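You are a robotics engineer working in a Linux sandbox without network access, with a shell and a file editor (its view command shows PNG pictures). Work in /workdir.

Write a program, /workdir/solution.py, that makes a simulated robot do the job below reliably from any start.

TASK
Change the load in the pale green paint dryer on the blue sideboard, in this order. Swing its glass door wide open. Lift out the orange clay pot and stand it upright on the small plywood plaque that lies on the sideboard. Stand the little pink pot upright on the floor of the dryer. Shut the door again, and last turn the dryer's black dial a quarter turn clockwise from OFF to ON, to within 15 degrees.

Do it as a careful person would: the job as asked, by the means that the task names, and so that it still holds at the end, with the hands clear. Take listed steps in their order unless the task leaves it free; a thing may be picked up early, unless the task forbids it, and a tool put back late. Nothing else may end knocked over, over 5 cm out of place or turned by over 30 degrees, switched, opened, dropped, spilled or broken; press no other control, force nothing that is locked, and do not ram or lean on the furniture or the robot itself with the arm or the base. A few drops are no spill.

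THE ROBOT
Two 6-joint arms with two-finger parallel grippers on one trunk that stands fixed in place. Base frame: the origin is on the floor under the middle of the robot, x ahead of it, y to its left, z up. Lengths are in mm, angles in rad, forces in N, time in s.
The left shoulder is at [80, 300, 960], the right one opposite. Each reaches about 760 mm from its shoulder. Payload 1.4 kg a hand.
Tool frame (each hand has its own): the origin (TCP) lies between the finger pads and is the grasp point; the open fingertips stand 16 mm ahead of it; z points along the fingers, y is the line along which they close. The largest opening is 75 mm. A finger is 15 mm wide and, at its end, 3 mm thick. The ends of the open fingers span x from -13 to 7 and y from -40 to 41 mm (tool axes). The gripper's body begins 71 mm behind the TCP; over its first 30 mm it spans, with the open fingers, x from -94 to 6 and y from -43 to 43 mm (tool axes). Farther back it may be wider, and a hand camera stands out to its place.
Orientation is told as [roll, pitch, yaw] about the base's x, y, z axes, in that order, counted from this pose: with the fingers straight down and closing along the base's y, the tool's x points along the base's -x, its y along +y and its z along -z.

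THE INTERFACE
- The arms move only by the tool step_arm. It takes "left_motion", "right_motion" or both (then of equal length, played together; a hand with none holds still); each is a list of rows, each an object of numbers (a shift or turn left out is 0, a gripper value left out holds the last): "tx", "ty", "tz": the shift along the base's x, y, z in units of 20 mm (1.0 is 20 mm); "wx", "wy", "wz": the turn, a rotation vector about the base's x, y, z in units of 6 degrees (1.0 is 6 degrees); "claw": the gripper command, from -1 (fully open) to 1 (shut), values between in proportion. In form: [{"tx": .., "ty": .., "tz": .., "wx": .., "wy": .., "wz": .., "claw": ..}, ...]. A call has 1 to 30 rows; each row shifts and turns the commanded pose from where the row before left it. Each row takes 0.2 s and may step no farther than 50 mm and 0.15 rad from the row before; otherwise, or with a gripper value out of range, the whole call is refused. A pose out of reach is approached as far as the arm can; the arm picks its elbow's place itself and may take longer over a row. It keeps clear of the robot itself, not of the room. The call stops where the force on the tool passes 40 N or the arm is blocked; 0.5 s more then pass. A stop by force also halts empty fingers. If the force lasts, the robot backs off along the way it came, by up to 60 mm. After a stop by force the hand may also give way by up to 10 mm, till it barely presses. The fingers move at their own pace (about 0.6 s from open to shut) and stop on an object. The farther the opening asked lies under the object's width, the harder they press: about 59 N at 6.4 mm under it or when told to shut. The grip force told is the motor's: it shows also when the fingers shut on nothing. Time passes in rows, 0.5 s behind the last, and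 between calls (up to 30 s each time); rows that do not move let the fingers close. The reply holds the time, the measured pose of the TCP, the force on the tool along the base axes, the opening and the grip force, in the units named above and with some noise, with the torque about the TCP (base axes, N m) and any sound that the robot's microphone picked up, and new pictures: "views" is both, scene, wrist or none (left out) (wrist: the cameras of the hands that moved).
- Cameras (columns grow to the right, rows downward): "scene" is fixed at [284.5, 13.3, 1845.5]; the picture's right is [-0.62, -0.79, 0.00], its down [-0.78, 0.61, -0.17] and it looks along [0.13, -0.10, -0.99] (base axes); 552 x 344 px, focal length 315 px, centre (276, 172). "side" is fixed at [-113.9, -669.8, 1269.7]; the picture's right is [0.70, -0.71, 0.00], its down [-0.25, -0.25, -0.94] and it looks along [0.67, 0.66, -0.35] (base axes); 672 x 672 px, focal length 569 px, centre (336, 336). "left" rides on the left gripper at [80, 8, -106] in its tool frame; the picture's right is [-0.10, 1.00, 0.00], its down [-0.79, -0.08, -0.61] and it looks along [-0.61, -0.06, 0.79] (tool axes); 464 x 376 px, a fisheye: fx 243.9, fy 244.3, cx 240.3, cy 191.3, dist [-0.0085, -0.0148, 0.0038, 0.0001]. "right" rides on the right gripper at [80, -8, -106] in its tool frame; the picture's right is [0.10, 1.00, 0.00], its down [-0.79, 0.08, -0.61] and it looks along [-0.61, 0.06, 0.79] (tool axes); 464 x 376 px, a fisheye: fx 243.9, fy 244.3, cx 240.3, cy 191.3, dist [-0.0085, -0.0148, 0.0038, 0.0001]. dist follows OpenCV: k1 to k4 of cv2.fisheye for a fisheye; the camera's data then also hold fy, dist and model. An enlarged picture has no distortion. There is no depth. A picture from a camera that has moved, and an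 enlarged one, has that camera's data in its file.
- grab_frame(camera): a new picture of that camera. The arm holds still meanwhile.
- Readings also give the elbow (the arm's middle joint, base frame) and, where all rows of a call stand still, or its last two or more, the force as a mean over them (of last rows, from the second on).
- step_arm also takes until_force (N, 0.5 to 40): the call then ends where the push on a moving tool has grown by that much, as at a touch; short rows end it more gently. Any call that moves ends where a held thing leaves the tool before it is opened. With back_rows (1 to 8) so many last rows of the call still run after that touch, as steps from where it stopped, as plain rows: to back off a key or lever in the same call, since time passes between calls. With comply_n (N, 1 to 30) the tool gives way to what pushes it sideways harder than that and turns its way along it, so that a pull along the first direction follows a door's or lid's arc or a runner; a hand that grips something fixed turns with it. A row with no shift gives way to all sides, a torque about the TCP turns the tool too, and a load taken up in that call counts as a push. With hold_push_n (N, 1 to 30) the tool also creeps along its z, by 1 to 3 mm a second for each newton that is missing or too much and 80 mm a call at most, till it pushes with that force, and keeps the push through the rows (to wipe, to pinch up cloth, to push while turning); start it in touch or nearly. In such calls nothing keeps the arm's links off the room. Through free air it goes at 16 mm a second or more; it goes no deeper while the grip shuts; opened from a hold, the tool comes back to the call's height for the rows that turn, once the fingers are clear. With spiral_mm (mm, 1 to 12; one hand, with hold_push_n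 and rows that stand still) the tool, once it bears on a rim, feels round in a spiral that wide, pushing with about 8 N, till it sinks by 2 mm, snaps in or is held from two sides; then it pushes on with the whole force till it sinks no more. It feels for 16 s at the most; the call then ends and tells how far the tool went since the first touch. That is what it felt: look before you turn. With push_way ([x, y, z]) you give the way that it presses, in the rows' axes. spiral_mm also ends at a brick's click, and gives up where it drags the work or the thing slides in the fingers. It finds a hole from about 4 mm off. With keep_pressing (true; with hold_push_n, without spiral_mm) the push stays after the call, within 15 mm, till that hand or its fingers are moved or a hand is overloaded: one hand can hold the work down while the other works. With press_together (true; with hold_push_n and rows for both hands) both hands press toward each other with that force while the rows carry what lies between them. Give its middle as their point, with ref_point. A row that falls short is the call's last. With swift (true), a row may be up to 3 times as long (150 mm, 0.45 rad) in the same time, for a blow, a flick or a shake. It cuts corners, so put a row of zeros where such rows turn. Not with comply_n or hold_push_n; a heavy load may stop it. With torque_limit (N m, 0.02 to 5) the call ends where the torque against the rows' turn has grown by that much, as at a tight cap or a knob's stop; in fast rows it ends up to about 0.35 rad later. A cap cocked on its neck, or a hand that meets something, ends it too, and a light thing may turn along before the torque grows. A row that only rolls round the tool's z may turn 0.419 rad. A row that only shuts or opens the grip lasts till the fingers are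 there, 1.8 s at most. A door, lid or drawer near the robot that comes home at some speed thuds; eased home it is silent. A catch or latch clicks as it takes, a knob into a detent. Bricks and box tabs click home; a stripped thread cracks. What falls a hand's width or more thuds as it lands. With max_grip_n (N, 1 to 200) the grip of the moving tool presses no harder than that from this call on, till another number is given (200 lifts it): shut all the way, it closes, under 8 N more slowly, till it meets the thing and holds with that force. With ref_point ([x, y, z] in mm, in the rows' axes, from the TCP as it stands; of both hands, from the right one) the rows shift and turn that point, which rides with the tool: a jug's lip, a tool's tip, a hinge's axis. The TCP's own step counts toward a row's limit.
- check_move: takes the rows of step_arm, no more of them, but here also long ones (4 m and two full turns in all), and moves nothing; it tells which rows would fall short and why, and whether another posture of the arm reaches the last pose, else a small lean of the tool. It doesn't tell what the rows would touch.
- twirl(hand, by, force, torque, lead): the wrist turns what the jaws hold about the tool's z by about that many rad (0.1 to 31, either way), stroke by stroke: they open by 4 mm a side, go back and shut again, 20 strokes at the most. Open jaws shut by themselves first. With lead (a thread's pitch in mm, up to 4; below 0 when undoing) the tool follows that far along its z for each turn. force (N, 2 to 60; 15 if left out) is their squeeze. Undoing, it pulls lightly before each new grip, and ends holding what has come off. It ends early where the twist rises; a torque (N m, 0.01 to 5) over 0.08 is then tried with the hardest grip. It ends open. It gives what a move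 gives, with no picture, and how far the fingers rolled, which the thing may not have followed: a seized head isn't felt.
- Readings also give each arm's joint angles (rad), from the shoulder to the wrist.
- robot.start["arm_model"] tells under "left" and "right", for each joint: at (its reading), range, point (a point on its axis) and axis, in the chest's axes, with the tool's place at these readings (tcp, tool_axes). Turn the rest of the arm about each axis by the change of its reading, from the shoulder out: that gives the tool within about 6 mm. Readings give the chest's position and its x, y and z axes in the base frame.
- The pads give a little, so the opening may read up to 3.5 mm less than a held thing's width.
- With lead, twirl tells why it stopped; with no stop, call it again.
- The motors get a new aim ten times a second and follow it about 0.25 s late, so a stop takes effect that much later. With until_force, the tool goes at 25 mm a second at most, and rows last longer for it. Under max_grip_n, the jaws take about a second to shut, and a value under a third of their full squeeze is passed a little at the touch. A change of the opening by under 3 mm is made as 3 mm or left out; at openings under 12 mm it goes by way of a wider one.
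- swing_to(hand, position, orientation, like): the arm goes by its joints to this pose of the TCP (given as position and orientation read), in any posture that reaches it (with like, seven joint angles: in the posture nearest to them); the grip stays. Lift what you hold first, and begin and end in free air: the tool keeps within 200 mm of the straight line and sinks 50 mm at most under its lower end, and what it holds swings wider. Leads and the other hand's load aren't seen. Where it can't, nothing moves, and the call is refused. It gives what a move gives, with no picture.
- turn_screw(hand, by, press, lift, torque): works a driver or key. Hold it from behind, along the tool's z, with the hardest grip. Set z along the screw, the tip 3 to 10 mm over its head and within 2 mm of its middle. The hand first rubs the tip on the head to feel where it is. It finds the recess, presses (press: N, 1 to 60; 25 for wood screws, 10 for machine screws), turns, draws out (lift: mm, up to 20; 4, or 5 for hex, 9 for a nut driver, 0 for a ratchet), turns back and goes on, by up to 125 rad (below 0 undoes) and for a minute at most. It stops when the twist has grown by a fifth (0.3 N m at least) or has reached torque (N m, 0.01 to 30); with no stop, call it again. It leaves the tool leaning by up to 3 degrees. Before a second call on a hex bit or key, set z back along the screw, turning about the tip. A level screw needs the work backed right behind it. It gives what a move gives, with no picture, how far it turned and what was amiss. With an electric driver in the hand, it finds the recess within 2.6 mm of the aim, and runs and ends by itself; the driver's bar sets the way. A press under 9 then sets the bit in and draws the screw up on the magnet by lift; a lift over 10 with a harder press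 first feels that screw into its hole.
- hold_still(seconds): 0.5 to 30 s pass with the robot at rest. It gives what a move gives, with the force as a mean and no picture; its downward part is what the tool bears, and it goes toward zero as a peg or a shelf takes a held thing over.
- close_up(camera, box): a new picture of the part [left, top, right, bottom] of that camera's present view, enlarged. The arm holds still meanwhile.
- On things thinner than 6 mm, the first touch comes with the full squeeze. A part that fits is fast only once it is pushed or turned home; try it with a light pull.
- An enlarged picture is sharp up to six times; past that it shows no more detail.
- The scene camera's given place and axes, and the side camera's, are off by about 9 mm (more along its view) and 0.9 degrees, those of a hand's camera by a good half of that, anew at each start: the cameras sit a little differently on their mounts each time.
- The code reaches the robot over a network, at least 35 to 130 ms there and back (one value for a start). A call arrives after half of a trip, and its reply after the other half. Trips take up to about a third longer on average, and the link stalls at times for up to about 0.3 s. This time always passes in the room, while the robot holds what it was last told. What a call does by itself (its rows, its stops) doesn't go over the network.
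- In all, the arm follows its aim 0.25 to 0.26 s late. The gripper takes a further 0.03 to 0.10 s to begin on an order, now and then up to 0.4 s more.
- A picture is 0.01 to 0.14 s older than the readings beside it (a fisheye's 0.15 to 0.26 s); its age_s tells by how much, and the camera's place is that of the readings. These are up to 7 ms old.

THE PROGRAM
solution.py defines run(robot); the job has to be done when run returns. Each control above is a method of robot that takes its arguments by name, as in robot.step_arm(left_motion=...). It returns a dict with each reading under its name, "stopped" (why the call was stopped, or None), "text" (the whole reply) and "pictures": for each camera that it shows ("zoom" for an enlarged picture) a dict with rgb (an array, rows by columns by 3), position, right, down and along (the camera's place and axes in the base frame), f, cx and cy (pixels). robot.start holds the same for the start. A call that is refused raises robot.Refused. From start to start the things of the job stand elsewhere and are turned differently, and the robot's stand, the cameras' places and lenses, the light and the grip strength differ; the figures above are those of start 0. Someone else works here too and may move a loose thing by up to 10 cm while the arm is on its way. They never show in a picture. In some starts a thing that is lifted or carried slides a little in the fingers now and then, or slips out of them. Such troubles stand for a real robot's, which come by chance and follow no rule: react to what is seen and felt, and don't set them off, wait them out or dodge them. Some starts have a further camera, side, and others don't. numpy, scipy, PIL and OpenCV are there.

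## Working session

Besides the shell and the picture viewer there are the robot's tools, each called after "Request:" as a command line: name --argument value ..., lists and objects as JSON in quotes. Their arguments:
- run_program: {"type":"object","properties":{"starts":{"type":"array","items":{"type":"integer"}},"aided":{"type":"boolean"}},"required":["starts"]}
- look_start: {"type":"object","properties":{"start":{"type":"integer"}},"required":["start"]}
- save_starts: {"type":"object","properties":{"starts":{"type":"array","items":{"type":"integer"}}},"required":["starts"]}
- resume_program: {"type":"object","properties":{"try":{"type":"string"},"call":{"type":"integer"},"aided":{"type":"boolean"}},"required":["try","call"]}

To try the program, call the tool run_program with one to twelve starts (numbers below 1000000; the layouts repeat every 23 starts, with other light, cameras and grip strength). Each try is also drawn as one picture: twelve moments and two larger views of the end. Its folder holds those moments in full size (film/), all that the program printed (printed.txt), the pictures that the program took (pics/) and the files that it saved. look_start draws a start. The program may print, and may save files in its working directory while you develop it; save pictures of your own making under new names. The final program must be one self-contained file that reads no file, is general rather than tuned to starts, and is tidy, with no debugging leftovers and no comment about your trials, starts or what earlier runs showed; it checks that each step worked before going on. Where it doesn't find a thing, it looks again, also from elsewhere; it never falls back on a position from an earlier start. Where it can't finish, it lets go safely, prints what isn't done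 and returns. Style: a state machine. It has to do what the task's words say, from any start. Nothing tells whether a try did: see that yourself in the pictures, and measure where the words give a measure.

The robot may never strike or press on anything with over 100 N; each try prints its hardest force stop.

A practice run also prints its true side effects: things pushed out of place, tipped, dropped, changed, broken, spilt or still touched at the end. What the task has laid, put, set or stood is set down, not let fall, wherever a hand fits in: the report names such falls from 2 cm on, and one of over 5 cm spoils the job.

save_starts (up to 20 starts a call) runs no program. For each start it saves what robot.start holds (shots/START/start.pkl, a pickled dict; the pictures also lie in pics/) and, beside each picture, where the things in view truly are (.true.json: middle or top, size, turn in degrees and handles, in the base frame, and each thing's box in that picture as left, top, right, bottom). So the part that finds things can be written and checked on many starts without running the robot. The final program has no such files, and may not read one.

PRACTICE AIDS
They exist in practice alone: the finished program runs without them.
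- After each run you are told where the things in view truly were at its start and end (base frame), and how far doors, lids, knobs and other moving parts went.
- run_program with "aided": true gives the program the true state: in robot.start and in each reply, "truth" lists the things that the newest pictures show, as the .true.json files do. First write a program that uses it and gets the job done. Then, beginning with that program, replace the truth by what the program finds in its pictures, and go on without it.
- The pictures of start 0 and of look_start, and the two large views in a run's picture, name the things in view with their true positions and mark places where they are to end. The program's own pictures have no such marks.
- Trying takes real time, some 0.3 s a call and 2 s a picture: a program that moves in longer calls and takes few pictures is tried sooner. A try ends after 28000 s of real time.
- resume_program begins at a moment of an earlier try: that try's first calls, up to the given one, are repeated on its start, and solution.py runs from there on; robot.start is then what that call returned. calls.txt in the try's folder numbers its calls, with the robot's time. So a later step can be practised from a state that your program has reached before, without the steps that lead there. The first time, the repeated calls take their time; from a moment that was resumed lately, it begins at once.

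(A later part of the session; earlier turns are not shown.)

Request:
run_program --starts '[19,20,21,22,12,11,7,8,17,5,23,24]' --aided true

```text
start 19: the program ran to its end; ended at 124 s after 39 calls; force stops 0; side effects: none; picture: runs/014_start19/film.png
truly, at the start (base frame, mm): dryer door middle [632.0, 4.0, 906.0], turned to 0.0 degrees (shut 0.0, open 110.0); spare clay pot middle [690.0, 0.0, 848.0], turned 90.0 degrees; spare plaque middle [563.0, -497.0, 803.0], turned -96.0 degrees; painted mini pot middle [656.0, -275.0, 820.0], turned -153.0 degrees; dryer dial middle [631.0, -130.0, 880.0], turned to 0.0 degrees (shut 0.0, open 90.0)
truly, at the end (base frame, mm): dryer door middle [531.0, 140.0, 906.0], turned to 105.0 degrees (shut 0.0, open 110.0); spare clay pot middle [735.0, -44.0, 848.0], turned 92.0 degrees; spare plaque middle [563.0, -497.0, 803.0], turned -96.0 degrees; painted mini pot middle [656.0, -275.0, 820.0], turned -153.0 degrees; paint dryer top [710.0, 5.0, 820.0], turned 90.0 degrees; dryer dial middle [631.0, -130.0, 880.0], turned to 0.0 degrees (shut 0.0, open 90.0)
truly, parts that move: dryer door turns from 0 (shut) to 110 (open) degrees: 0 at the start, 0 to 105 on the way, 105 at the end; dryer dial turns from 0 (shut) to 90 (open) degrees: 0 at the start, 0 to 0 on the way, 0 at the end; lamp start key slides from 0 (shut) to 3 (open) mm: -0 at the start, -0 to -0 on the way, -0 at the end; lamp tray slides from 0 (shut) to 115 (open) mm: 0 at the start, 0 to 0 on the way, 0 at the end; dryer fan turns from 0 (shut) to 360 (open) degrees: 0 at the start, 0 to 0 on the way, 0 at the end
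[24 59s] take right orange pot [52.1 -0.3 19.2] 97/y1/p27/h28/r0/a4
[27 72s] MOVED orange pot [50.  0. 20.] [ 95. -44.  20.] hand [-26.9  -7.1 101.4]
Trouble: the orange pot cannot be reached
Trouble: the orange pot cannot be reached
Trouble: the orange pot cannot be reached
Trouble: the orange pot cannot be reached
Trouble: the orange pot cannot be reached
Trouble: the orange pot cannot be reached
Trouble: the orange pot cannot be reached
Trouble: the orange pot cannot be reached
Trouble: the orange pot cannot be reached
Trouble: the orange pot cannot be reached
Trouble: the orange pot cannot be reached
Not done: stand the orange pot on the plaque, stand the pink pot in the dryer, shut the door, turn the dial
calls 40 time 124.2

start 20: the program ran to its end; ended at 223 s after 102 calls; force stops 0; side effects: none; picture: runs/014_start20/film.png
truly, at the start (base frame, mm): dryer door middle [632.0, 104.0, 906.0], turned to 0.0 degrees (shut 0.0, open 110.0); spare clay pot middle [690.0, 100.0, 848.0], turned 90.0 degrees; spare plaque middle [586.0, -194.0, 803.0], turned 101.0 degrees; painted mini pot middle [568.0, -30.0, 820.0], turned -12.0 degrees; dryer dial middle [631.0, -30.0, 880.0], turned to 0.0 degrees (shut 0.0, open 90.0)
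truly, at the end (base frame, mm): dryer door middle [632.0, 103.0, 906.0], turned to 0.0 degrees (shut 0.0, open 110.0); spare clay pot middle [582.0, -193.0, 834.0], turned 46.0 degrees; spare plaque middle [586.0, -194.0, 803.0], turned 101.0 degrees; painted mini pot middle [682.0, 107.0, 840.0], turned 22.0 degrees; dryer dial middle [631.0, -30.0, 880.0], turned to 90.0 degrees (shut 0.0, open 90.0)
truly, parts that move: dryer door turns from 0 (shut) to 110 (open) degrees: 0 at the start, 0 to 104.6 on the way, 0 at the end; dryer dial turns from 0 (shut) to 90 (open) degrees: 0 at the start, 0 to 90 on the way, 90 at the end; lamp start key slides from 0 (shut) to 3 (open) mm: -0 at the start, -0 to -0 on the way, -0 at the end; lamp tray slides from 0 (shut) to 115 (open) mm: 0 at the start, 0 to 0 on the way, 0 at the end; dryer fan turns from 0 (shut) to 360 (open) degrees: 0 at the start, 0 to 36106.7 on the way, 36106.7 at the end; left sideboard door turns from 0 (shut) to 108 (open) degrees: 0 at the start, 0 to 0 on the way, 0 at the end; top sideboard drawer slides from 0 (shut) to 348 (open) mm: 0 at the start, 0 to 0 on the way, 0 at the end
[24 57s] take left orange pot [45.5  0.7 20.8] 61/y-1/p27/h28/r0/a4
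[49 100s] take left pink pot [ -71.7 -130.1   -0.2] 123/y-34/p30/h24/r0/a4
The job is done.
calls 103 time 222.9

start 21: the program ran to its end; ended at 380 s after 175 calls; force stops 0; side effects: none; picture: runs/014_start21/film.png
truly, at the start (base frame, mm): dryer door middle [632.0, 54.0, 906.0], turned to 0.0 degrees (shut 0.0, open 110.0); spare clay pot middle [690.0, 50.0, 848.0], turned 90.0 degrees; spare plaque middle [605.0, -452.0, 803.0], turned -39.0 degrees; painted mini pot middle [562.0, -118.0, 820.0], turned -20.0 degrees; paint dryer top [710.0, 55.0, 820.0], turned 90.0 degrees; dryer dial middle [631.0, -80.0, 880.0], turned to 0.0 degrees (shut 0.0, open 90.0)
truly, at the end (base frame, mm): dryer door middle [631.0, 53.0, 906.0], turned to 0.0 degrees (shut 0.0, open 110.0); spare clay pot middle [604.0, -448.0, 834.0], turned 26.0 degrees; spare plaque middle [605.0, -452.0, 803.0], turned -38.0 degrees; painted mini pot middle [676.0, 51.0, 840.0], turned 17.0 degrees; paint dryer top [709.0, 55.0, 820.0], turned 90.0 degrees; dryer dial middle [631.0, -81.0, 880.0], turned to 90.0 degrees (shut 0.0, open 90.0)
truly, parts that move: dryer door turns from 0 (shut) to 110 (open) degrees: 0 at the start, 0 to 103.7 on the way, 0 at the end; dryer dial turns from 0 (shut) to 90 (open) degrees: 0 at the start, 0 to 90 on the way, 90 at the end; lamp start key slides from 0 (shut) to 3 (open) mm: -0 at the start, -0 to -0 on the way, -0 at the end; lamp tray slides from 0 (shut) to 115 (open) mm: 0 at the start, 0 to 0 on the way, 0 at the end; dryer fan turns from 0 (shut) to 360 (open) degrees: 0 at the start, 0 to 35716.8 on the way, 35716.8 at the end; left sideboard door turns from 0 (shut) to 108 (open) degrees: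 0 at the start, 0 to 0 on the way, 0 at the end; top sideboard drawer slides from 0 (shut) to 348 (open) mm: 0 at the start, 0 to 0 on the way, 0 at the end; kitchen scale tare button slides from 0 (shut) to 2 (open) mm: -0 at the start, -0 to -0 on the way, -0 at the end
[23 59s] take left orange pot [53.1 -0.1 19.3] 102/y2/p27/h28/r0/a4
[41 90s] take right orange pot [-53.8 -21.8  -0. ] 12/y26/p37/h29/r0/a4
[68 149s]    sight plaque [ -40.7 -481.4    6.3] true [ -37.4 -500.2    6. ] err [-3.4 18.7  0.3]
[68 149s] take right orange pot [ -40.9 -497.7    6. ] 15/y-15/p37/h29/r0/a4
[78 164s]    sight plaque [ -39.1 -482.1    6.3] true [ -37.4 -500.2    6. ] err [-1.7 18.   0.3]
[94 188s] take left pink pot [ -79.7 -169.9    0.9] 109/y-41/p30/h24/r0/a4
[98 206s] MOVED pink pot [ -78. -168.    0.] [ -28. -224.    0.] hand [-137.1 -121.    78.4]
[98 206s] take right pink pot [ -31.1 -222.     1.3] 57/y13/p37/h25/r0/a4
[120 255s] take left pink pot [-53.3 -20.3  -0.2] 122/y-28/p30/h24/r0/a4
The job is done.
calls 176 time 380.2

start 22: the program ran to its end; ended at 2170 s after 1295 calls; force stops 0; side effects: none; picture: runs/014_start22/film.png
truly, at the start (base frame, mm): dryer door middle [632.0, 4.0, 906.0], turned to 0.0 degrees (shut 0.0, open 110.0); spare clay pot middle [690.0, 0.0, 848.0], turned 90.0 degrees; spare plaque middle [579.0, -425.0, 803.0], turned 43.0 degrees; painted mini pot middle [684.0, -268.0, 820.0], turned 77.0 degrees; paint dryer top [710.0, 5.0, 820.0], turned 90.0 degrees; dryer dial middle [631.0, -130.0, 880.0], turned to 0.0 degrees (shut 0.0, open 90.0)
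truly, at the end (base frame, mm): dryer door middle [530.0, 141.0, 906.0], turned to 105.5 degrees (shut 0.0, open 110.0); spare clay pot middle [587.0, -20.0, 828.0], turned 104.0 degrees; spare plaque middle [579.0, -425.0, 803.0], turned 43.0 degrees; painted mini pot middle [684.0, -268.0, 820.0], turned 77.0 degrees; paint dryer top [710.0, 5.0, 820.0], turned 90.0 degrees; dryer dial middle [631.0, -130.0, 880.0], turned to 0.0 degrees (shut 0.0, open 90.0)
truly, parts that move: dryer door turns from 0 (shut) to 110 (open) degrees: 0 at the start, 0 to 105.5 on the way, 105.5 at the end; dryer dial turns from 0 (shut) to 90 (open) degrees: 0 at the start, 0 to 0 on the way, 0 at the end; lamp start key slides from 0 (shut) to 3 (open) mm: -0 at the start, -0 to -0 on the way, -0 at the end; lamp tray slides from 0 (shut) to 115 (open) mm: 0 at the start, 0 to 0 on the way, 0 at the end; dryer fan turns from 0 (shut) to 360 (open) degrees: 0 at the start, 0 to 0 on the way, 0 at the end; left sideboard door turns from 0 (shut) to 108 (open) degrees: 0 at the start, 0 to 0 on the way, 0 at the end; top sideboard drawer slides from 0 (shut) to 348 (open) mm: 0 at the start, 0 to 0 on the way, 0 at the end; kitchen scale tare button slides from 0 (shut) to 2 (open) mm: -0 at the start, -0 to -0 on the way, -0 at the end
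.1] 15/y27/p37/h29/r0/a4
[790 1336s] take right orange pot [-57.5 -21.8  -0.1] 15/y27/p37/h29/r0/a4
[810 1366s] take right orange pot [-57.  -22.4  -0.3] 16/y27/p37/h29/r0/a4
[822 1388s] take right orange pot [-57.9 -24.4  -0.3] 16/y27/p37/h29/r0/a4
[838 1414s] take right orange pot [-56.1 -22.   -0.2] 16/y27/p37/h29/r0/a4
[853 1439s] take right orange pot [-57.8 -21.3  -0.2] 15/y27/p37/h29/r0/a4
[875 1472s] take right orange pot [-56.9 -20.3  -0.3] 16/y27/p37/h29/r0/a4
[897 1504s] take right orange pot [-56.  -22.4  -0.2] 16/y27/p37/h29/r0/a4
[910 1528s] take right orange pot [-57.8 -20.9  -0.3] 16/y27/p37/h29/r0/a4
[940 1569s] take right orange pot [-57.  -21.8  -0.3] 16/y27/p37/h29/r0/a4
[954 1593s] take right orange pot [-57.3 -21.9  -0.2] 16/y27/p37/h29/r0/a4
[968 1618s] take right orange pot [-60.3 -22.8  -0.2] 16/y27/p37/h29/r0/a4
[987 1648s] take right orange pot [-56.6 -24.   -0.2] 16/y27/p37/h29/r0/a4
[1002 1674s] take right orange pot [-58.5 -21.6  -0.2] 16/y27/p37/h29/r0/a4
[1022 1705s] take right orange pot [-57.5 -20.9  -0.2] 16/y27/p37/h29/r0/a4
[1034 1727s] take right orange pot [-58.3 -20.2  -0.2] 16/y27/p37/h29/r0/a4
[1054 1757s] take right orange pot [-56.7 -21.5  -0.2] 16/y27/p37/h29/r0/a4
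[1065 1778s] take right orange pot [-57.  -21.9  -0.3] 16/y27/p37/h29/r0/a4
[1079 1803s] take right orange pot [-56.1 -17.9  -0.2] 16/y27/p37/h29/r0/a4
[1095 1830s] take right orange pot [-55.3 -15.9  -0.2] 16/y27/p37/h29/r0/a4
[1114 1859s] take right orange pot [-56.4 -22.7  -0.2] 16/y27/p37/h29/r0/a4
[1136 1893s] take right orange pot [-56.6 -21.3  -0.2] 16/y27/p37/h29/r0/a4
[1148 1915s] take right orange pot [-56.8 -19.6  -0.2] 16/y27/p37/h29/r0/a4
[1160 1938s] take right orange pot [-58.9 -20.6  -0.1] 15/y27/p37/h29/r0/a4
[1173 1961s] take right orange pot [-58.1 -19.2  -0.2] 15/y27/p37/h29/r0/a4
[1186 1984s] take right orange pot [-56.3 -19.1  -0.2] 16/y27/p37/h29/r0/a4
[1203 2012s] take right orange pot [-57.  -19.1  -0.2] 15/y27/p37/h29/r0/a4
[1220 2039s] take right orange pot [-55.4 -20.9  -0.2] 16/y27/p37/h29/r0/a4
[1233 2063s] take right orange pot [-57.8 -20.4  -0.2] 16/y27/p37/h29/r0/a4
[1247 2088s] take right orange pot [-57.1 -18.2  -0.1] 15/y27/p37/h29/r0/a4
[1262 2113s] take right orange pot [-56.8 -17.3  -0.3] 16/y27/p37/h29/r0/a4
[1276 2137s] take right orange pot [-56.8 -15.7  -0.2] 15/y27/p37/h29/r0/a4
Not done: stand the orange pot on the plaque, stand the pink pot in the dryer, shut the door, turn the dial
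calls 1296 time 2170.1

start 12: the program ran to its end; ended at 2675 s after 1333 calls; force stops 0; side effects: none; picture: runs/014_start12/film.png
truly, at the start (base frame, mm): dryer door middle [582.0, 54.0, 906.0], turned to 0.0 degrees (shut 0.0, open 110.0); spare clay pot middle [640.0, 50.0, 848.0], turned 90.0 degrees; spare plaque middle [562.0, -375.0, 803.0], turned -23.0 degrees; painted mini pot middle [526.0, -148.0, 820.0], turned -34.0 degrees; paint dryer top [660.0, 55.0, 820.0], turned 90.0 degrees; dryer dial middle [581.0, -80.0, 880.0], turned to 0.0 degrees (shut 0.0, open 90.0); paint dryer middle [675.0, 24.0, 902.0], turned -90.0 degrees
truly, at the end (base frame, mm): dryer door middle [481.0, 190.0, 906.0], turned to 105.1 degrees (shut 0.0, open 110.0); spare clay pot middle [538.0, 29.0, 828.0], turned 57.0 degrees; spare plaque middle [562.0, -375.0, 803.0], turned -23.0 degrees; painted mini pot middle [526.0, -148.0, 820.0], turned -34.0 degrees; paint dryer top [660.0, 55.0, 820.0], turned 90.0 degrees; dryer dial middle [581.0, -80.0, 880.0], turned to 0.0 degrees (shut 0.0, open 90.0); lamp start key middle [680.0, -430.0, 902.0], slid to -0.0 (shut 0.0, open 3.0)
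truly, parts that move: dryer door turns from 0 (shut) to 110 (open) degrees: 0 at the start, 0 to 105.1 on the way, 105.1 at the end; dryer dial turns from 0 (shut) to 90 (open) degrees: 0 at the start, 0 to 0 on the way, 0 at the end; lamp start key slides from 0 (shut) to 3 (open) mm: -0 at the start, -0 to -0 on the way, -0 at the end; lamp tray slides from 0 (shut) to 115 (open) mm: 0 at the start, 0 to 0 on the way, 0 at the end; dryer fan turns from 0 (shut) to 360 (open) degrees: 0 at the start, 0 to 0 on the way, 0 at the end; left sideboard door turns from 0 (shut) to 108 (open) degrees: 0 at the start, 0 to 0 on the way, 0 at the end; top sideboard drawer slides from 0 (shut) to 348 (open) mm: 0 at the start, 0 to 0 on the way, 0 at the end; dial turns from 0 (shut) to 355 (open) degrees: 0 at the start, 0 to 0 on the way, 0 at the end
  1.8] true [ -64. -198.    0.] err [-4.4  8.7  1.8]
[1054 2114s] take left orange pot [-47.5 -22.7  -0.4] 18/y-18/p37/h29/r0/a4
[1074 2152s] take left orange pot [-50.4 -20.5  -0.2] 17/y-24/p37/h29/r0/a4
[1092 2186s] take left orange pot [-46.9 -24.   -0.2] 18/y-18/p37/h29/r0/a4
[1112 2225s] take left orange pot [-51.  -19.2  -0.1] 16/y-23/p37/h29/r0/a4
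[1126 2255s] take left orange pot [-48.6 -17.8  -0.1] 17/y-23/p37/h29/r0/a4
[1143 2289s] take left orange pot [-49.9 -20.1  -0.1] 17/y-24/p37/h29/r0/a4
[1162 2326s] take left orange pot [-49.9 -21.8  -0.3] 17/y-24/p37/h29/r0/a4
[1183 2365s] take left orange pot [-54.5 -22.7  -0.3] 16/y-30/p37/h29/r0/a4
[1200 2399s] take left orange pot [-54.4 -20.4  -0.2] 16/y-30/p37/h29/r0/a4
[1209 2422s]    sight pink pot [ -67.5 -190.7    1.4] true [ -64. -198.    0.] err [-3.5  7.3  1.4]
[1213 2430s] take left orange pot [-53.7 -20.6  -0.2] 16/y-24/p37/h29/r0/a4
[1223 2454s]    sight pink pot [ -67.9 -190.7    1.5] true [ -64. -198.    0.] err [-3.9  7.3  1.5]
[1227 2461s] take left orange pot [-49.8 -20.9  -0.1] 17/y-23/p37/h29/r0/a4
[1238 2486s]    sight pink pot [ -68.3 -190.5    1.8] true [ -64. -198.    0.] err [-4.3  7.5  1.8]
[1240 2488s]    sight pink pot [ -68.2 -190.     1.9] true [ -64. -198.    0.] err [-4.2  8.   1.9]
[1244 2496s] take left orange pot [-51.  -19.5  -0.2] 17/y-23/p37/h29/r0/a4
[1256 2522s]    sight pink pot [ -68.4 -190.1    1.7] true [ -64. -198.    0.] err [-4.4  7.9  1.7]
[1260 2529s] take left orange pot [-46.6 -22.7  -0.3] 18/y-17/p37/h29/r0/a4
[1272 2555s]    sight pink pot [ -68.4 -190.5    1.6] true [ -64. -198.    0.] err [-4.4  7.5  1.6]
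[1274 2557s]    sight pink pot [ -68.1 -190.5    1.8] true [ -64. -198.    0.] err [-4.1  7.5  1.8]
[1278 2565s] take left orange pot [-51.8 -19.5  -0.2] 16/y-23/p37/h29/r0/a4
[1292 2592s]    sight pink pot [ -68.2 -190.4    1.8] true [ -64. -198.    0.] err [-4.2  7.6  1.8]
[1296 2600s] take left orange pot [-48.  -21.3  -0.3] 18/y-17/p37/h29/r0/a4
[1308 2625s]    sight pink pot [ -68.4 -190.5    1.8] true [ -64. -198.    0.] err [-4.4  7.5  1.8]
[1310 2628s]    sight pink pot [ -68.2 -190.     1.7] true [ -64. -198.    0.] err [-4.2  8.   1.7]
[1314 2635s] take left orange pot [-53.  -19.1  -0.1] 16/y-24/p37/h29/r0/a4
[1328 2662s]    sight pink pot [ -68.4 -190.2    1.7] true [ -64. -198.    0.] err [-4.4  7.8  1.7]
Not done: stand the orange pot on the plaque, stand the pink pot in the dryer, shut the door, turn the dial
calls 1334 time 2675.2

start 11: the program ran to its end; ended at 286 s after 129 calls; force stops 0; side effects: none; picture: runs/014_start11/film.png
truly, at the start (base frame, mm): dryer door middle [582.0, 104.0, 906.0], turned to 0.0 degrees (shut 0.0, open 110.0); spare clay pot middle [640.0, 100.0, 848.0], turned 90.0 degrees; spare plaque middle [527.0, -233.0, 803.0], turned -165.0 degrees; painted mini pot middle [615.0, -117.0, 820.0], turned -87.0 degrees; paint dryer top [660.0, 105.0, 820.0], turned 90.0 degrees; dryer dial middle [581.0, -30.0, 880.0], turned to 0.0 degrees (shut 0.0, open 90.0)
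truly, at the end (base frame, mm): dryer door middle [582.0, 103.0, 906.0], turned to 0.0 degrees (shut 0.0, open 110.0); spare clay pot middle [529.0, -230.0, 834.0], turned 43.0 degrees; spare plaque middle [527.0, -233.0, 803.0], turned -165.0 degrees; painted mini pot middle [637.0, 107.0, 840.0], turned -4.0 degrees; paint dryer top [660.0, 105.0, 820.0], turned 90.0 degrees; dryer dial middle [581.0, -30.0, 880.0], turned to 90.0 degrees (shut 0.0, open 90.0); lamp start key middle [680.0, -380.0, 902.0], slid to -0.0 (shut 0.0, open 3.0); lamp tray middle [677.0, -330.0, 821.0], slid to 0.0 (shut 0.0, open 115.0)
truly, parts that move: dryer door turns from 0 (shut) to 110 (open) degrees: 0 at the start, 0 to 105.1 on the way, 0 at the end; dryer dial turns from 0 (shut) to 90 (open) degrees: 0 at the start, 0 to 90 on the way, 90 at the end; lamp start key slides from 0 (shut) to 3 (open) mm: -0 at the start, -0 to -0 on the way, -0 at the end; lamp tray slides from 0 (shut) to 115 (open) mm: 0 at the start, 0 to 0 on the way, 0 at the end; dryer fan turns from 0 (shut) to 360 (open) degrees: 0 at the start, 0 to 35416.9 on the way, 35416.9 at the end; left sideboard door turns from 0 (shut) to 108 (open) degrees: 0 at the start, 0 to 0 on the way, 0 at the end; top sideboard drawer slides from 0 (shut) to 348 (open) mm: 0 at the start, 0 to 0 on the way, 0 at the end; kitchen scale tare button slides from 0 (shut) to 2 (open) mm: -0 at the start, -0 to -0 on the way, -0 at the end
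[24 58s] take left orange pot [47.6  0.6 20.5] 70/y-1/p27/h28/r0/a4
[44 91s] SLID orange pot [ 1.6  0.4 -5.5 -0.  -0.1 -0. ] err [0.6 1.2 0.3]
[52 105s] take right pink pot [  25.6 -217.6   -0.9] 355/y24/p37/h32/r13/a16
[58 123s] MOVED pink pot [  25. -217.    0.] [  61. -283.    0.] hand [  -3.4 -228.1   63.4]
[58 123s] take right pink pot [  61.4 -282.6   -0.6] 119/y-25/p49/h27/r0/a4
[79 168s] take left pink pot [-53.4 -15.   -0.3] 124/y-24/p30/h24/r0/a4
The job is done.
calls 130 time 285.9

start 7: the program ran to its end; ended at 2196 s after 1233 calls; force stops 0; side effects: none; picture: runs/014_start7/film.png
truly, at the start (base frame, mm): dryer door middle [632.0, 54.0, 906.0], turned to 0.0 degrees (shut 0.0, open 110.0); spare clay pot middle [690.0, 50.0, 848.0], turned 90.0 degrees; spare plaque middle [574.0, -340.0, 803.0], turned 102.0 degrees; painted mini pot middle [572.0, -230.0, 820.0], turned 29.0 degrees; paint dryer top [710.0, 55.0, 820.0], turned 90.0 degrees; dryer dial middle [631.0, -80.0, 880.0], turned to 0.0 degrees (shut 0.0, open 90.0)
truly, at the end (base frame, mm): dryer door middle [530.0, 189.0, 906.0], turned to 104.3 degrees (shut 0.0, open 110.0); spare clay pot middle [589.0, 27.0, 828.0], turned 77.0 degrees; spare plaque middle [574.0, -340.0, 803.0], turned 102.0 degrees; painted mini pot middle [610.0, -127.0, 820.0], turned -68.0 degrees; paint dryer top [710.0, 55.0, 820.0], turned 90.0 degrees; dryer dial middle [631.0, -80.0, 880.0], turned to 0.0 degrees (shut 0.0, open 90.0)
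truly, parts that move: dryer door turns from 0 (shut) to 110 (open) degrees: 0 at the start, 0 to 104.9 on the way, 104.3 at the end; dryer dial turns from 0 (shut) to 90 (open) degrees: 0 at the start, 0 to 0 on the way, 0 at the end; lamp start key slides from 0 (shut) to 3 (open) mm: -0 at the start, -0 to -0 on the way, -0 at the end; lamp tray slides from 0 (shut) to 115 (open) mm: 0 at the start, 0 to 0 on the way, 0 at the end; dryer fan turns from 0 (shut) to 360 (open) degrees: 0 at the start, 0 to 0 on the way, 0 at the end; left sideboard door turns from 0 (shut) to 108 (open) degrees: 0 at the start, 0 to 0 on the way, 0 at the end; top sideboard drawer slides from 0 (shut) to 348 (open) mm: 0 at the start, 0 to 0 on the way, 0 at the end; kitchen scale tare button slides from 0 (shut) to 2 (open) mm: -0 at the start, -0 to -0 on the way, -0 at the end
1] 15/y-27/p37/h29/r0/a4
[806 1450s] take left orange pot [-53.3 -23.1  -0.2] 16/y-27/p37/h29/r0/a4
[824 1480s] take left orange pot [-53.8 -20.8  -0.1] 15/y-27/p37/h29/r0/a4
[837 1504s] take left orange pot [-57.5 -22.1   0.1] 15/y-27/p37/h29/r0/a4
[850 1527s] take left orange pot [-57.2 -23.2  -0.1] 15/y-27/p37/h29/r0/a4
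[865 1554s] take left orange pot [-56.5 -22.8  -0.2] 15/y-27/p37/h29/r0/a4
[884 1584s] take left orange pot [-55.4 -20.   -0.1] 15/y-27/p37/h29/r0/a4
[899 1611s] take left orange pot [-55.7 -20.9   0. ] 15/y-27/p37/h29/r0/a4
[911 1634s] take left orange pot [-57.6 -21.6  -0.1] 15/y-27/p37/h29/r0/a4
[929 1663s] take left orange pot [-55.4 -22.1  -0.1] 15/y-27/p37/h29/r0/a4
[942 1686s] take left orange pot [-57.7 -22.8  -0.3] 16/y-27/p37/h29/r0/a4
[956 1711s] take left orange pot [-54.4 -23.   -0.1] 15/y-27/p37/h29/r0/a4
[968 1734s] take left orange pot [-57.7 -20.3  -0. ] 15/y-27/p37/h29/r0/a4
[985 1762s] take left orange pot [-54.9 -23.1  -0.1] 15/y-27/p37/h29/r0/a4
[998 1786s] take left orange pot [-57.8 -23.9  -0.1] 15/y-27/p37/h29/r0/a4
[1016 1816s] take left orange pot [-57.5 -21.6  -0.1] 15/y-27/p37/h29/r0/a4
[1032 1844s] take left orange pot [-56.1 -22.7  -0.1] 15/y-27/p37/h29/r0/a4
[1047 1871s] take left orange pot [-57.2 -21.3  -0.1] 15/y-27/p37/h29/r0/a4
[1063 1899s] take left orange pot [-58.2 -21.8  -0.1] 15/y-27/p37/h29/r0/a4
[1080 1928s] take left orange pot [-58.2 -21.   -0.1] 15/y-27/p37/h29/r0/a4
[1098 1958s] take left orange pot [-54.6 -20.6  -0.1] 15/y-27/p37/h29/r0/a4
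[1114 1986s] take left orange pot [-55.1 -24.2  -0.3] 16/y-27/p37/h29/r0/a4
[1126 2008s] take left orange pot [-56.9 -23.6  -0.2] 15/y-27/p37/h29/r0/a4
[1143 2038s] take left orange pot [-53.7 -18.4  -0.1] 15/y-27/p37/h29/r0/a4
[1158 2064s] take left orange pot [-56.6 -20.4  -0. ] 15/y-27/p37/h29/r0/a4
[1173 2091s] take left orange pot [-57.6 -20.1  -0. ] 15/y-27/p37/h29/r0/a4
[1185 2112s] SLID orange pot [ 2.5  1.3  6.3  0.  -5.2  0. ] err [0.3 2.  6.8]
[1189 2118s] # ["left hand out of reach, approached as far as the arm can: row 1 (row 1: the arm can't take that pose from this posture; short by 0.0 mm and 0.052 rad)"]
[1191 2122s] take left orange pot [-47.9 -25.1   0. ] 16/y-21/p37/h29/r0/a4
[1212 2157s] take left orange pot [-49.6 -23.4   0.1] 15/y-21/p37/h29/r0/a4
Trouble: the orange pot cannot be set down as it is held
Not done: stand the orange pot on the plaque, stand the pink pot in the dryer, shut the door, turn the dial
calls 1234 time 2196.1

start 8: the program ran to its end; ended at 347 s after 162 calls; force stops 0; side effects: none; picture: runs/014_start8/film.png
truly, at the start (base frame, mm): dryer door middle [632.0, 54.0, 906.0], turned to 0.0 degrees (shut 0.0, open 110.0); spare clay pot middle [690.0, 50.0, 848.0], turned 90.0 degrees; spare plaque middle [573.0, -440.0, 803.0], turned 9.0 degrees; painted mini pot middle [677.0, -195.0, 820.0], turned 173.0 degrees; dryer dial middle [631.0, -80.0, 880.0], turned to 0.0 degrees (shut 0.0, open 90.0)
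truly, at the end (base frame, mm): dryer door middle [632.0, 54.0, 906.0], turned to 0.0 degrees (shut 0.0, open 110.0); spare clay pot middle [569.0, -440.0, 834.0], turned 26.0 degrees; spare plaque middle [573.0, -440.0, 803.0], turned 9.0 degrees; painted mini pot middle [679.0, 55.0, 840.0], turned -130.0 degrees; paint dryer top [710.0, 55.0, 820.0], turned 90.0 degrees; dryer dial middle [631.0, -80.0, 880.0], turned to 90.0 degrees (shut 0.0, open 90.0)
truly, parts that move: dryer door turns from 0 (shut) to 110 (open) degrees: 0 at the start, 0 to 103.7 on the way, 0 at the end; dryer dial turns from 0 (shut) to 90 (open) degrees: 0 at the start, 0 to 90 on the way, 90 at the end; lamp start key slides from 0 (shut) to 3 (open) mm: -0 at the start, -0 to -0 on the way, -0 at the end; lamp tray slides from 0 (shut) to 115 (open) mm: 0 at the start, 0 to 0.1 on the way, 0.1 at the end; dryer fan turns from 0 (shut) to 360 (open) degrees: 0 at the start, 0 to 35806.8 on the way, 35806.8 at the end; left sideboard door turns from 0 (shut) to 108 (open) degrees: 0 at the start, 0 to 0 on the way, 0 at the end; top sideboard drawer slides from 0 (shut) to 348 (open) mm: 0 at the start, 0 to 0 on the way, 0 at the end; kitchen scale tare button slides from 0 (shut) to 2 (open) mm: -0 at the start, -0 to -0 on the way, -0 at the end
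[24 59s] take left orange pot [49.5  0.2 20.2] 83/y-5/p27/h28/r0/a4
[40 87s] take right orange pot [-55.3 -19.7  -0. ] 13/y31/p37/h29/r0/a4
[77 160s] take right pink pot [  35.9 -244.    -0.1] 77/y9/p37/h25/r0/a4
[82 173s] MOVED pink pot [  37. -245.    0.] [ 105. -298.    0.] hand [  -7.4 -253.3   37.4]
[82 173s] take right pink pot [ 101.4 -297.8    0. ] 191/y4/p33/h31/r0/a4
[112 227s] take left pink pot [-55.1 -18.6  -0.2] 123/y-28/p30/h24/r0/a4
The job is done.
calls 163 time 347.0

start 17: the program ran to its end; ended at 132 s after 40 calls; force stops 0; side effects: none; picture: runs/014_start17/film.png
truly, at the start (base frame, mm): dryer door middle [632.0, 4.0, 906.0], turned to 0.0 degrees (shut 0.0, open 110.0); spare clay pot middle [690.0, 0.0, 848.0], turned 90.0 degrees; spare plaque middle [598.0, -441.0, 803.0], turned 41.0 degrees; painted mini pot middle [626.0, -272.0, 820.0], turned 17.0 degrees; dryer dial middle [631.0, -130.0, 880.0], turned to 0.0 degrees (shut 0.0, open 90.0)
truly, at the end (base frame, mm): dryer door middle [530.0, 137.0, 906.0], turned to 103.3 degrees (shut 0.0, open 110.0); spare clay pot middle [754.0, 57.0, 848.0], turned 95.0 degrees; spare plaque middle [598.0, -441.0, 803.0], turned 41.0 degrees; painted mini pot middle [626.0, -272.0, 820.0], turned 17.0 degrees; paint dryer top [710.0, 5.0, 820.0], turned 90.0 degrees; dryer dial middle [631.0, -130.0, 880.0], turned to 0.0 degrees (shut 0.0, open 90.0)
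truly, parts that move: dryer door turns from 0 (shut) to 110 (open) degrees: 0 at the start, 0 to 103.3 on the way, 103.3 at the end; dryer dial turns from 0 (shut) to 90 (open) degrees: 0 at the start, 0 to 0 on the way, 0 at the end; lamp start key slides from 0 (shut) to 3 (open) mm: -0 at the start, -0 to -0 on the way, -0 at the end; lamp tray slides from 0 (shut) to 115 (open) mm: 0 at the start, 0 to 0 on the way, 0 at the end; dryer fan turns from 0 (shut) to 360 (open) degrees: 0 at the start, 0 to 0 on the way, 0 at the end
[24 60s] take right orange pot [51.1 -0.1 19.6] 167/y1/p24/h35/r0/a4
[27 73s] MOVED orange pot [50.  0. 20.] [114.  57.  20.] hand [-26.2  -4.4 106.5]
Trouble: the orange pot cannot be reached
Trouble: the orange pot cannot be reached
Trouble: the orange pot cannot be reached
Trouble: the orange pot cannot be reached
Trouble: the orange pot cannot be reached
Trouble: the orange pot cannot be reached
Trouble: the orange pot cannot be reached
Trouble: the orange pot cannot be reached
Trouble: the orange pot cannot be reached
Trouble: the orange pot cannot be reached
Trouble: the orange pot cannot be reached
Not done: stand the orange pot on the plaque, stand the pink pot in the dryer, shut the door, turn the dial
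calls 41 time 132.0

start 5: the program ran to its end; ended at 307 s after 142 calls; force stops 0; side effects: none; picture: runs/014_start5/film.png
truly, at the start (base frame, mm): dryer door middle [632.0, 54.0, 906.0], turned to 0.0 degrees (shut 0.0, open 110.0); spare clay pot middle [690.0, 50.0, 848.0], turned 90.0 degrees; spare plaque middle [608.0, -329.0, 803.0], turned 101.0 degrees; painted mini pot middle [731.0, -181.0, 820.0], turned -154.0 degrees; paint dryer top [710.0, 55.0, 820.0], turned 90.0 degrees; dryer dial middle [631.0, -80.0, 880.0], turned to 0.0 degrees (shut 0.0, open 90.0)
truly, at the end (base frame, mm): dryer door middle [632.0, 54.0, 906.0], turned to 0.0 degrees (shut 0.0, open 110.0); spare clay pot middle [605.0, -331.0, 834.0], turned 18.0 degrees; spare plaque middle [608.0, -329.0, 803.0], turned 101.0 degrees; painted mini pot middle [685.0, 55.0, 840.0], turned -112.0 degrees; paint dryer top [710.0, 55.0, 820.0], turned 90.0 degrees; dryer dial middle [631.0, -80.0, 880.0], turned to 90.0 degrees (shut 0.0, open 90.0)
truly, parts that move: dryer door turns from 0 (shut) to 110 (open) degrees: 0 at the start, 0 to 105.5 on the way, 0 at the end; dryer dial turns from 0 (shut) to 90 (open) degrees: 0 at the start, 0 to 90 on the way, 90 at the end; lamp start key slides from 0 (shut) to 3 (open) mm: -0 at the start, -0 to -0 on the way, -0 at the end; lamp tray slides from 0 (shut) to 115 (open) mm: 0 at the start, 0 to 0 on the way, 0 at the end; dryer fan turns from 0 (shut) to 360 (open) degrees: 0 at the start, 0 to 34997 on the way, 34997 at the end; left sideboard door turns from 0 (shut) to 108 (open) degrees: 0 at the start, 0 to 0 on the way, 0 at the end; top sideboard drawer slides from 0 (shut) to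 348 (open) mm: 0 at the start, 0 to 0 on the way, 0 at the end; kitchen scale tare button slides from 0 (shut) to 2 (open) mm: -0 at the start, -0 to -0 on the way, -0 at the end
[24 58s] take left orange pot [53.8 -0.3 18.7] 126/y2/p27/h28/r0/a4
[43 89s] take right orange pot [-55.5 -19.5  -0.1] 13/y33/p37/h29/r0/a4
[46 104s] MOVED orange pot [-56. -20.   0.] [-54.  64.   0.] hand [-120.3  -65.1   80. ]
[46 104s] take right orange pot [-55.2  63.9   0.5] 17/y45/p33/h29/r0/a4
[72 149s] take right pink pot [  90.7 -231.8   -0.5] 162/y16/p37/h32/r7/a16
[93 191s] take left pink pot [-53.5 -18.7  -0.3] 124/y-27/p30/h24/r0/a4
The job is done.
calls 143 time 307.2

start 23: the program ran to its end; ended at 2018 s after 1152 calls; force stops 0; side effects: none; picture: runs/014_start23/film.png
truly, at the start (base frame, mm): dryer door middle [632.0, 4.0, 906.0], turned to 0.0 degrees (shut 0.0, open 110.0); spare clay pot middle [690.0, 0.0, 848.0], turned 90.0 degrees; spare plaque middle [583.0, -413.0, 803.0], turned -54.0 degrees; painted mini pot middle [608.0, -244.0, 820.0], turned 17.0 degrees; dryer dial middle [631.0, -130.0, 880.0], turned to 0.0 degrees (shut 0.0, open 90.0)
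truly, at the end (base frame, mm): dryer door middle [530.0, 139.0, 906.0], turned to 104.1 degrees (shut 0.0, open 110.0); spare clay pot middle [584.0, -21.0, 828.0], turned 106.0 degrees; spare plaque middle [584.0, -413.0, 803.0], turned -54.0 degrees; painted mini pot middle [608.0, -244.0, 820.0], turned 17.0 degrees; paint dryer top [710.0, 5.0, 820.0], turned 90.0 degrees; dryer dial middle [631.0, -130.0, 880.0], turned to 0.0 degrees (shut 0.0, open 90.0)
truly, parts that move: dryer door turns from 0 (shut) to 110 (open) degrees: 0 at the start, 0 to 104.1 on the way, 104.1 at the end; dryer dial turns from 0 (shut) to 90 (open) degrees: 0 at the start, 0 to 0 on the way, 0 at the end; lamp start key slides from 0 (shut) to 3 (open) mm: -0 at the start, -0 to -0 on the way, -0 at the end; lamp tray slides from 0 (shut) to 115 (open) mm: 0 at the start, 0 to 0 on the way, 0 at the end; dryer fan turns from 0 (shut) to 360 (open) degrees: 0 at the start, 0 to 0 on the way, 0 at the end; left sideboard door turns from 0 (shut) to 108 (open) degrees: 0 at the start, 0 to 0 on the way, 0 at the end; top sideboard drawer slides from 0 (shut) to 348 (open) mm: 0 at the start, 0 to 0 on the way, 0 at the end; kitchen scale tare button slides from 0 (shut) to 2 (open) mm: -0 at the start, -0 to -0 on the way, -0 at the end
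-17.1  -0.2] 16/y28/p37/h29/r0/a4
[703 1247s] take right orange pot [-55.  -22.6  -0.2] 16/y28/p37/h29/r0/a4
[719 1273s] take right orange pot [-56.4 -23.6  -0.2] 16/y28/p37/h29/r0/a4
[734 1298s] take right orange pot [-55.8 -20.3  -0.3] 16/y28/p37/h29/r0/a4
[749 1323s] take right orange pot [-55.4 -19.6  -0.2] 16/y28/p37/h29/r0/a4
[760 1344s] take right orange pot [-55.4 -19.3  -0.8] 18/y28/p37/h29/r0/a4
[772 1366s] take right orange pot [-57.5 -19.6  -0.3] 16/y28/p37/h29/r0/a4
[787 1392s] take right orange pot [-54.4 -17.3  -0.3] 16/y28/p37/h29/r0/a4
[803 1417s] take right orange pot [-56.  -17.   -0.3] 16/y28/p37/h29/r0/a4
[817 1441s] take right orange pot [-57.9 -17.2  -0.1] 15/y28/p37/h29/r0/a4
[833 1467s] take right orange pot [-56.6 -18.6  -0.8] 18/y28/p37/h29/r0/a4
[847 1491s] take right orange pot [-57.9 -17.5  -0.2] 16/y28/p37/h29/r0/a4
[864 1519s] take right orange pot [-54.2 -20.8  -0.2] 16/y28/p37/h29/r0/a4
[877 1542s] take right orange pot [-55.9 -22.3  -0.2] 16/y28/p37/h29/r0/a4
[891 1566s] take right orange pot [-55.  -21.9  -0.3] 16/y28/p37/h29/r0/a4
[904 1590s] take right orange pot [-56.7 -22.5  -0.3] 16/y28/p37/h29/r0/a4
[920 1617s] take right orange pot [-55.4 -19.6  -0.2] 16/y28/p37/h29/r0/a4
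[933 1640s] take right orange pot [-56.3 -19.4  -0.3] 16/y28/p37/h29/r0/a4
[946 1663s] take right orange pot [-56.9 -19.2  -0.2] 16/y28/p37/h29/r0/a4
[965 1694s] take right orange pot [-55.3 -21.   -0.8] 18/y28/p37/h29/r0/a4
[979 1718s] take right orange pot [-53.9 -20.9  -0.2] 16/y28/p37/h29/r0/a4
[992 1741s] take right orange pot [-56.5 -21.3  -0.2] 16/y28/p37/h29/r0/a4
[1008 1767s] take right orange pot [-56.9 -19.6  -0.2] 16/y28/p37/h29/r0/a4
[1021 1790s] take right orange pot [-57.4 -19.2  -0.2] 16/y28/p37/h29/r0/a4
[1038 1818s] take right orange pot [-53.6 -18.4  -0.2] 16/y28/p37/h29/r0/a4
[1053 1843s] take right orange pot [-54.7 -17.5  -0.2] 16/y28/p37/h29/r0/a4
[1067 1867s] take right orange pot [-54.1 -17.5  -0.3] 16/y28/p37/h29/r0/a4
[1079 1889s] take right orange pot [-54.3 -18.   -1. ] 19/y28/p37/h29/r0/a4
[1094 1914s] take right orange pot [-57.  -18.3  -0.2] 16/y28/p37/h29/r0/a4
[1106 1937s] take right orange pot [-55.9 -16.1  -0.7] 17/y28/p37/h29/r0/a4
[1123 1965s] take right orange pot [-55.6 -22.1  -0.3] 16/y28/p37/h29/r0/a4
[1136 1988s] take right orange pot [-56.9 -22.2  -0.2] 16/y28/p37/h29/r0/a4
Not done: stand the orange pot on the plaque, stand the pink pot in the dryer, shut the door, turn the dial
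calls 1153 time 2017.6

start 24: the program ran to its end; ended at 257 s after 115 calls; force stops 0; side effects: none; picture: runs/014_start24/film.png
truly, at the start (base frame, mm): dryer door middle [582.0, 104.0, 906.0], turned to 0.0 degrees (shut 0.0, open 110.0); spare clay pot middle [640.0, 100.0, 848.0], turned 90.0 degrees; spare plaque middle [549.0, -364.0, 803.0], turned 60.0 degrees; painted mini pot middle [583.0, -175.0, 820.0], turned -158.0 degrees; dryer dial middle [581.0, -30.0, 880.0], turned to 0.0 degrees (shut 0.0, open 90.0); lamp tray middle [677.0, -330.0, 821.0], slid to 0.0 (shut 0.0, open 115.0); lamp start key middle [680.0, -380.0, 902.0], slid to -0.0 (shut 0.0, open 3.0); UV resin lamp middle [710.0, -330.0, 850.0], turned -90.0 degrees; top sideboard drawer middle [648.0, -450.0, 628.0], slid to 0.0 (shut 0.0, open 348.0); kitchen scale middle [620.0, -620.0, 809.0], turned -90.0 degrees; paint dryer middle [675.0, 74.0, 902.0], turned -90.0 degrees; kitchen scale tare button middle [534.0, -675.0, 819.0], slid to -0.0 (shut 0.0, open 2.0); dryer fan middle [753.0, 105.0, 910.0], turned to 0.0 degrees (shut 0.0, open 360.0)
truly, at the end (base frame, mm): dryer door middle [582.0, 104.0, 906.0], turned to 0.0 degrees (shut 0.0, open 110.0); spare clay pot middle [550.0, -365.0, 834.0], turned 78.0 degrees; spare plaque middle [549.0, -364.0, 803.0], turned 61.0 degrees; painted mini pot middle [631.0, 89.0, 840.0], turned -167.0 degrees; paint dryer top [660.0, 105.0, 820.0], turned 90.0 degrees; dryer dial middle [581.0, -30.0, 880.0], turned to 90.0 degrees (shut 0.0, open 90.0); lamp start key middle [680.0, -380.0, 902.0], slid to -0.0 (shut 0.0, open 3.0)
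truly, parts that move: dryer door turns from 0 (shut) to 110 (open) degrees: 0 at the start, 0 to 105.2 on the way, 0 at the end; dryer dial turns from 0 (shut) to 90 (open) degrees: 0 at the start, 0 to 90 on the way, 90 at the end; lamp tray slides from 0 (shut) to 115 (open) mm: 0 at the start, 0 to 0 on the way, 0 at the end; lamp start key slides from 0 (shut) to 3 (open) mm: -0 at the start, -0 to -0 on the way, -0 at the end; top sideboard drawer slides from 0 (shut) to 348 (open) mm: 0 at the start, 0 to 0 on the way, 0 at the end; kitchen scale tare button slides from 0 (shut) to 2 (open) mm: -0 at the start, -0 to -0 on the way, -0 at the end; dryer fan turns from 0 (shut) to 360 (open) degrees: 0 at the start, 0 to 35746.8 on the way, 35746.8 at the end; left sideboard door turns from 0 (shut) to 108 (open) degrees: 0 at the start, 0 to 0 on the way, 0 at the end
[24 58s] take right orange pot [48.   1.  20.3] 174/y5/p24/h35/r0/a4
[63 134s] take right pink pot [  -6.3 -275.6    0.2] 146/y13/p30/h24/r0/a4
The job is done.
calls 116 time 257.0
```

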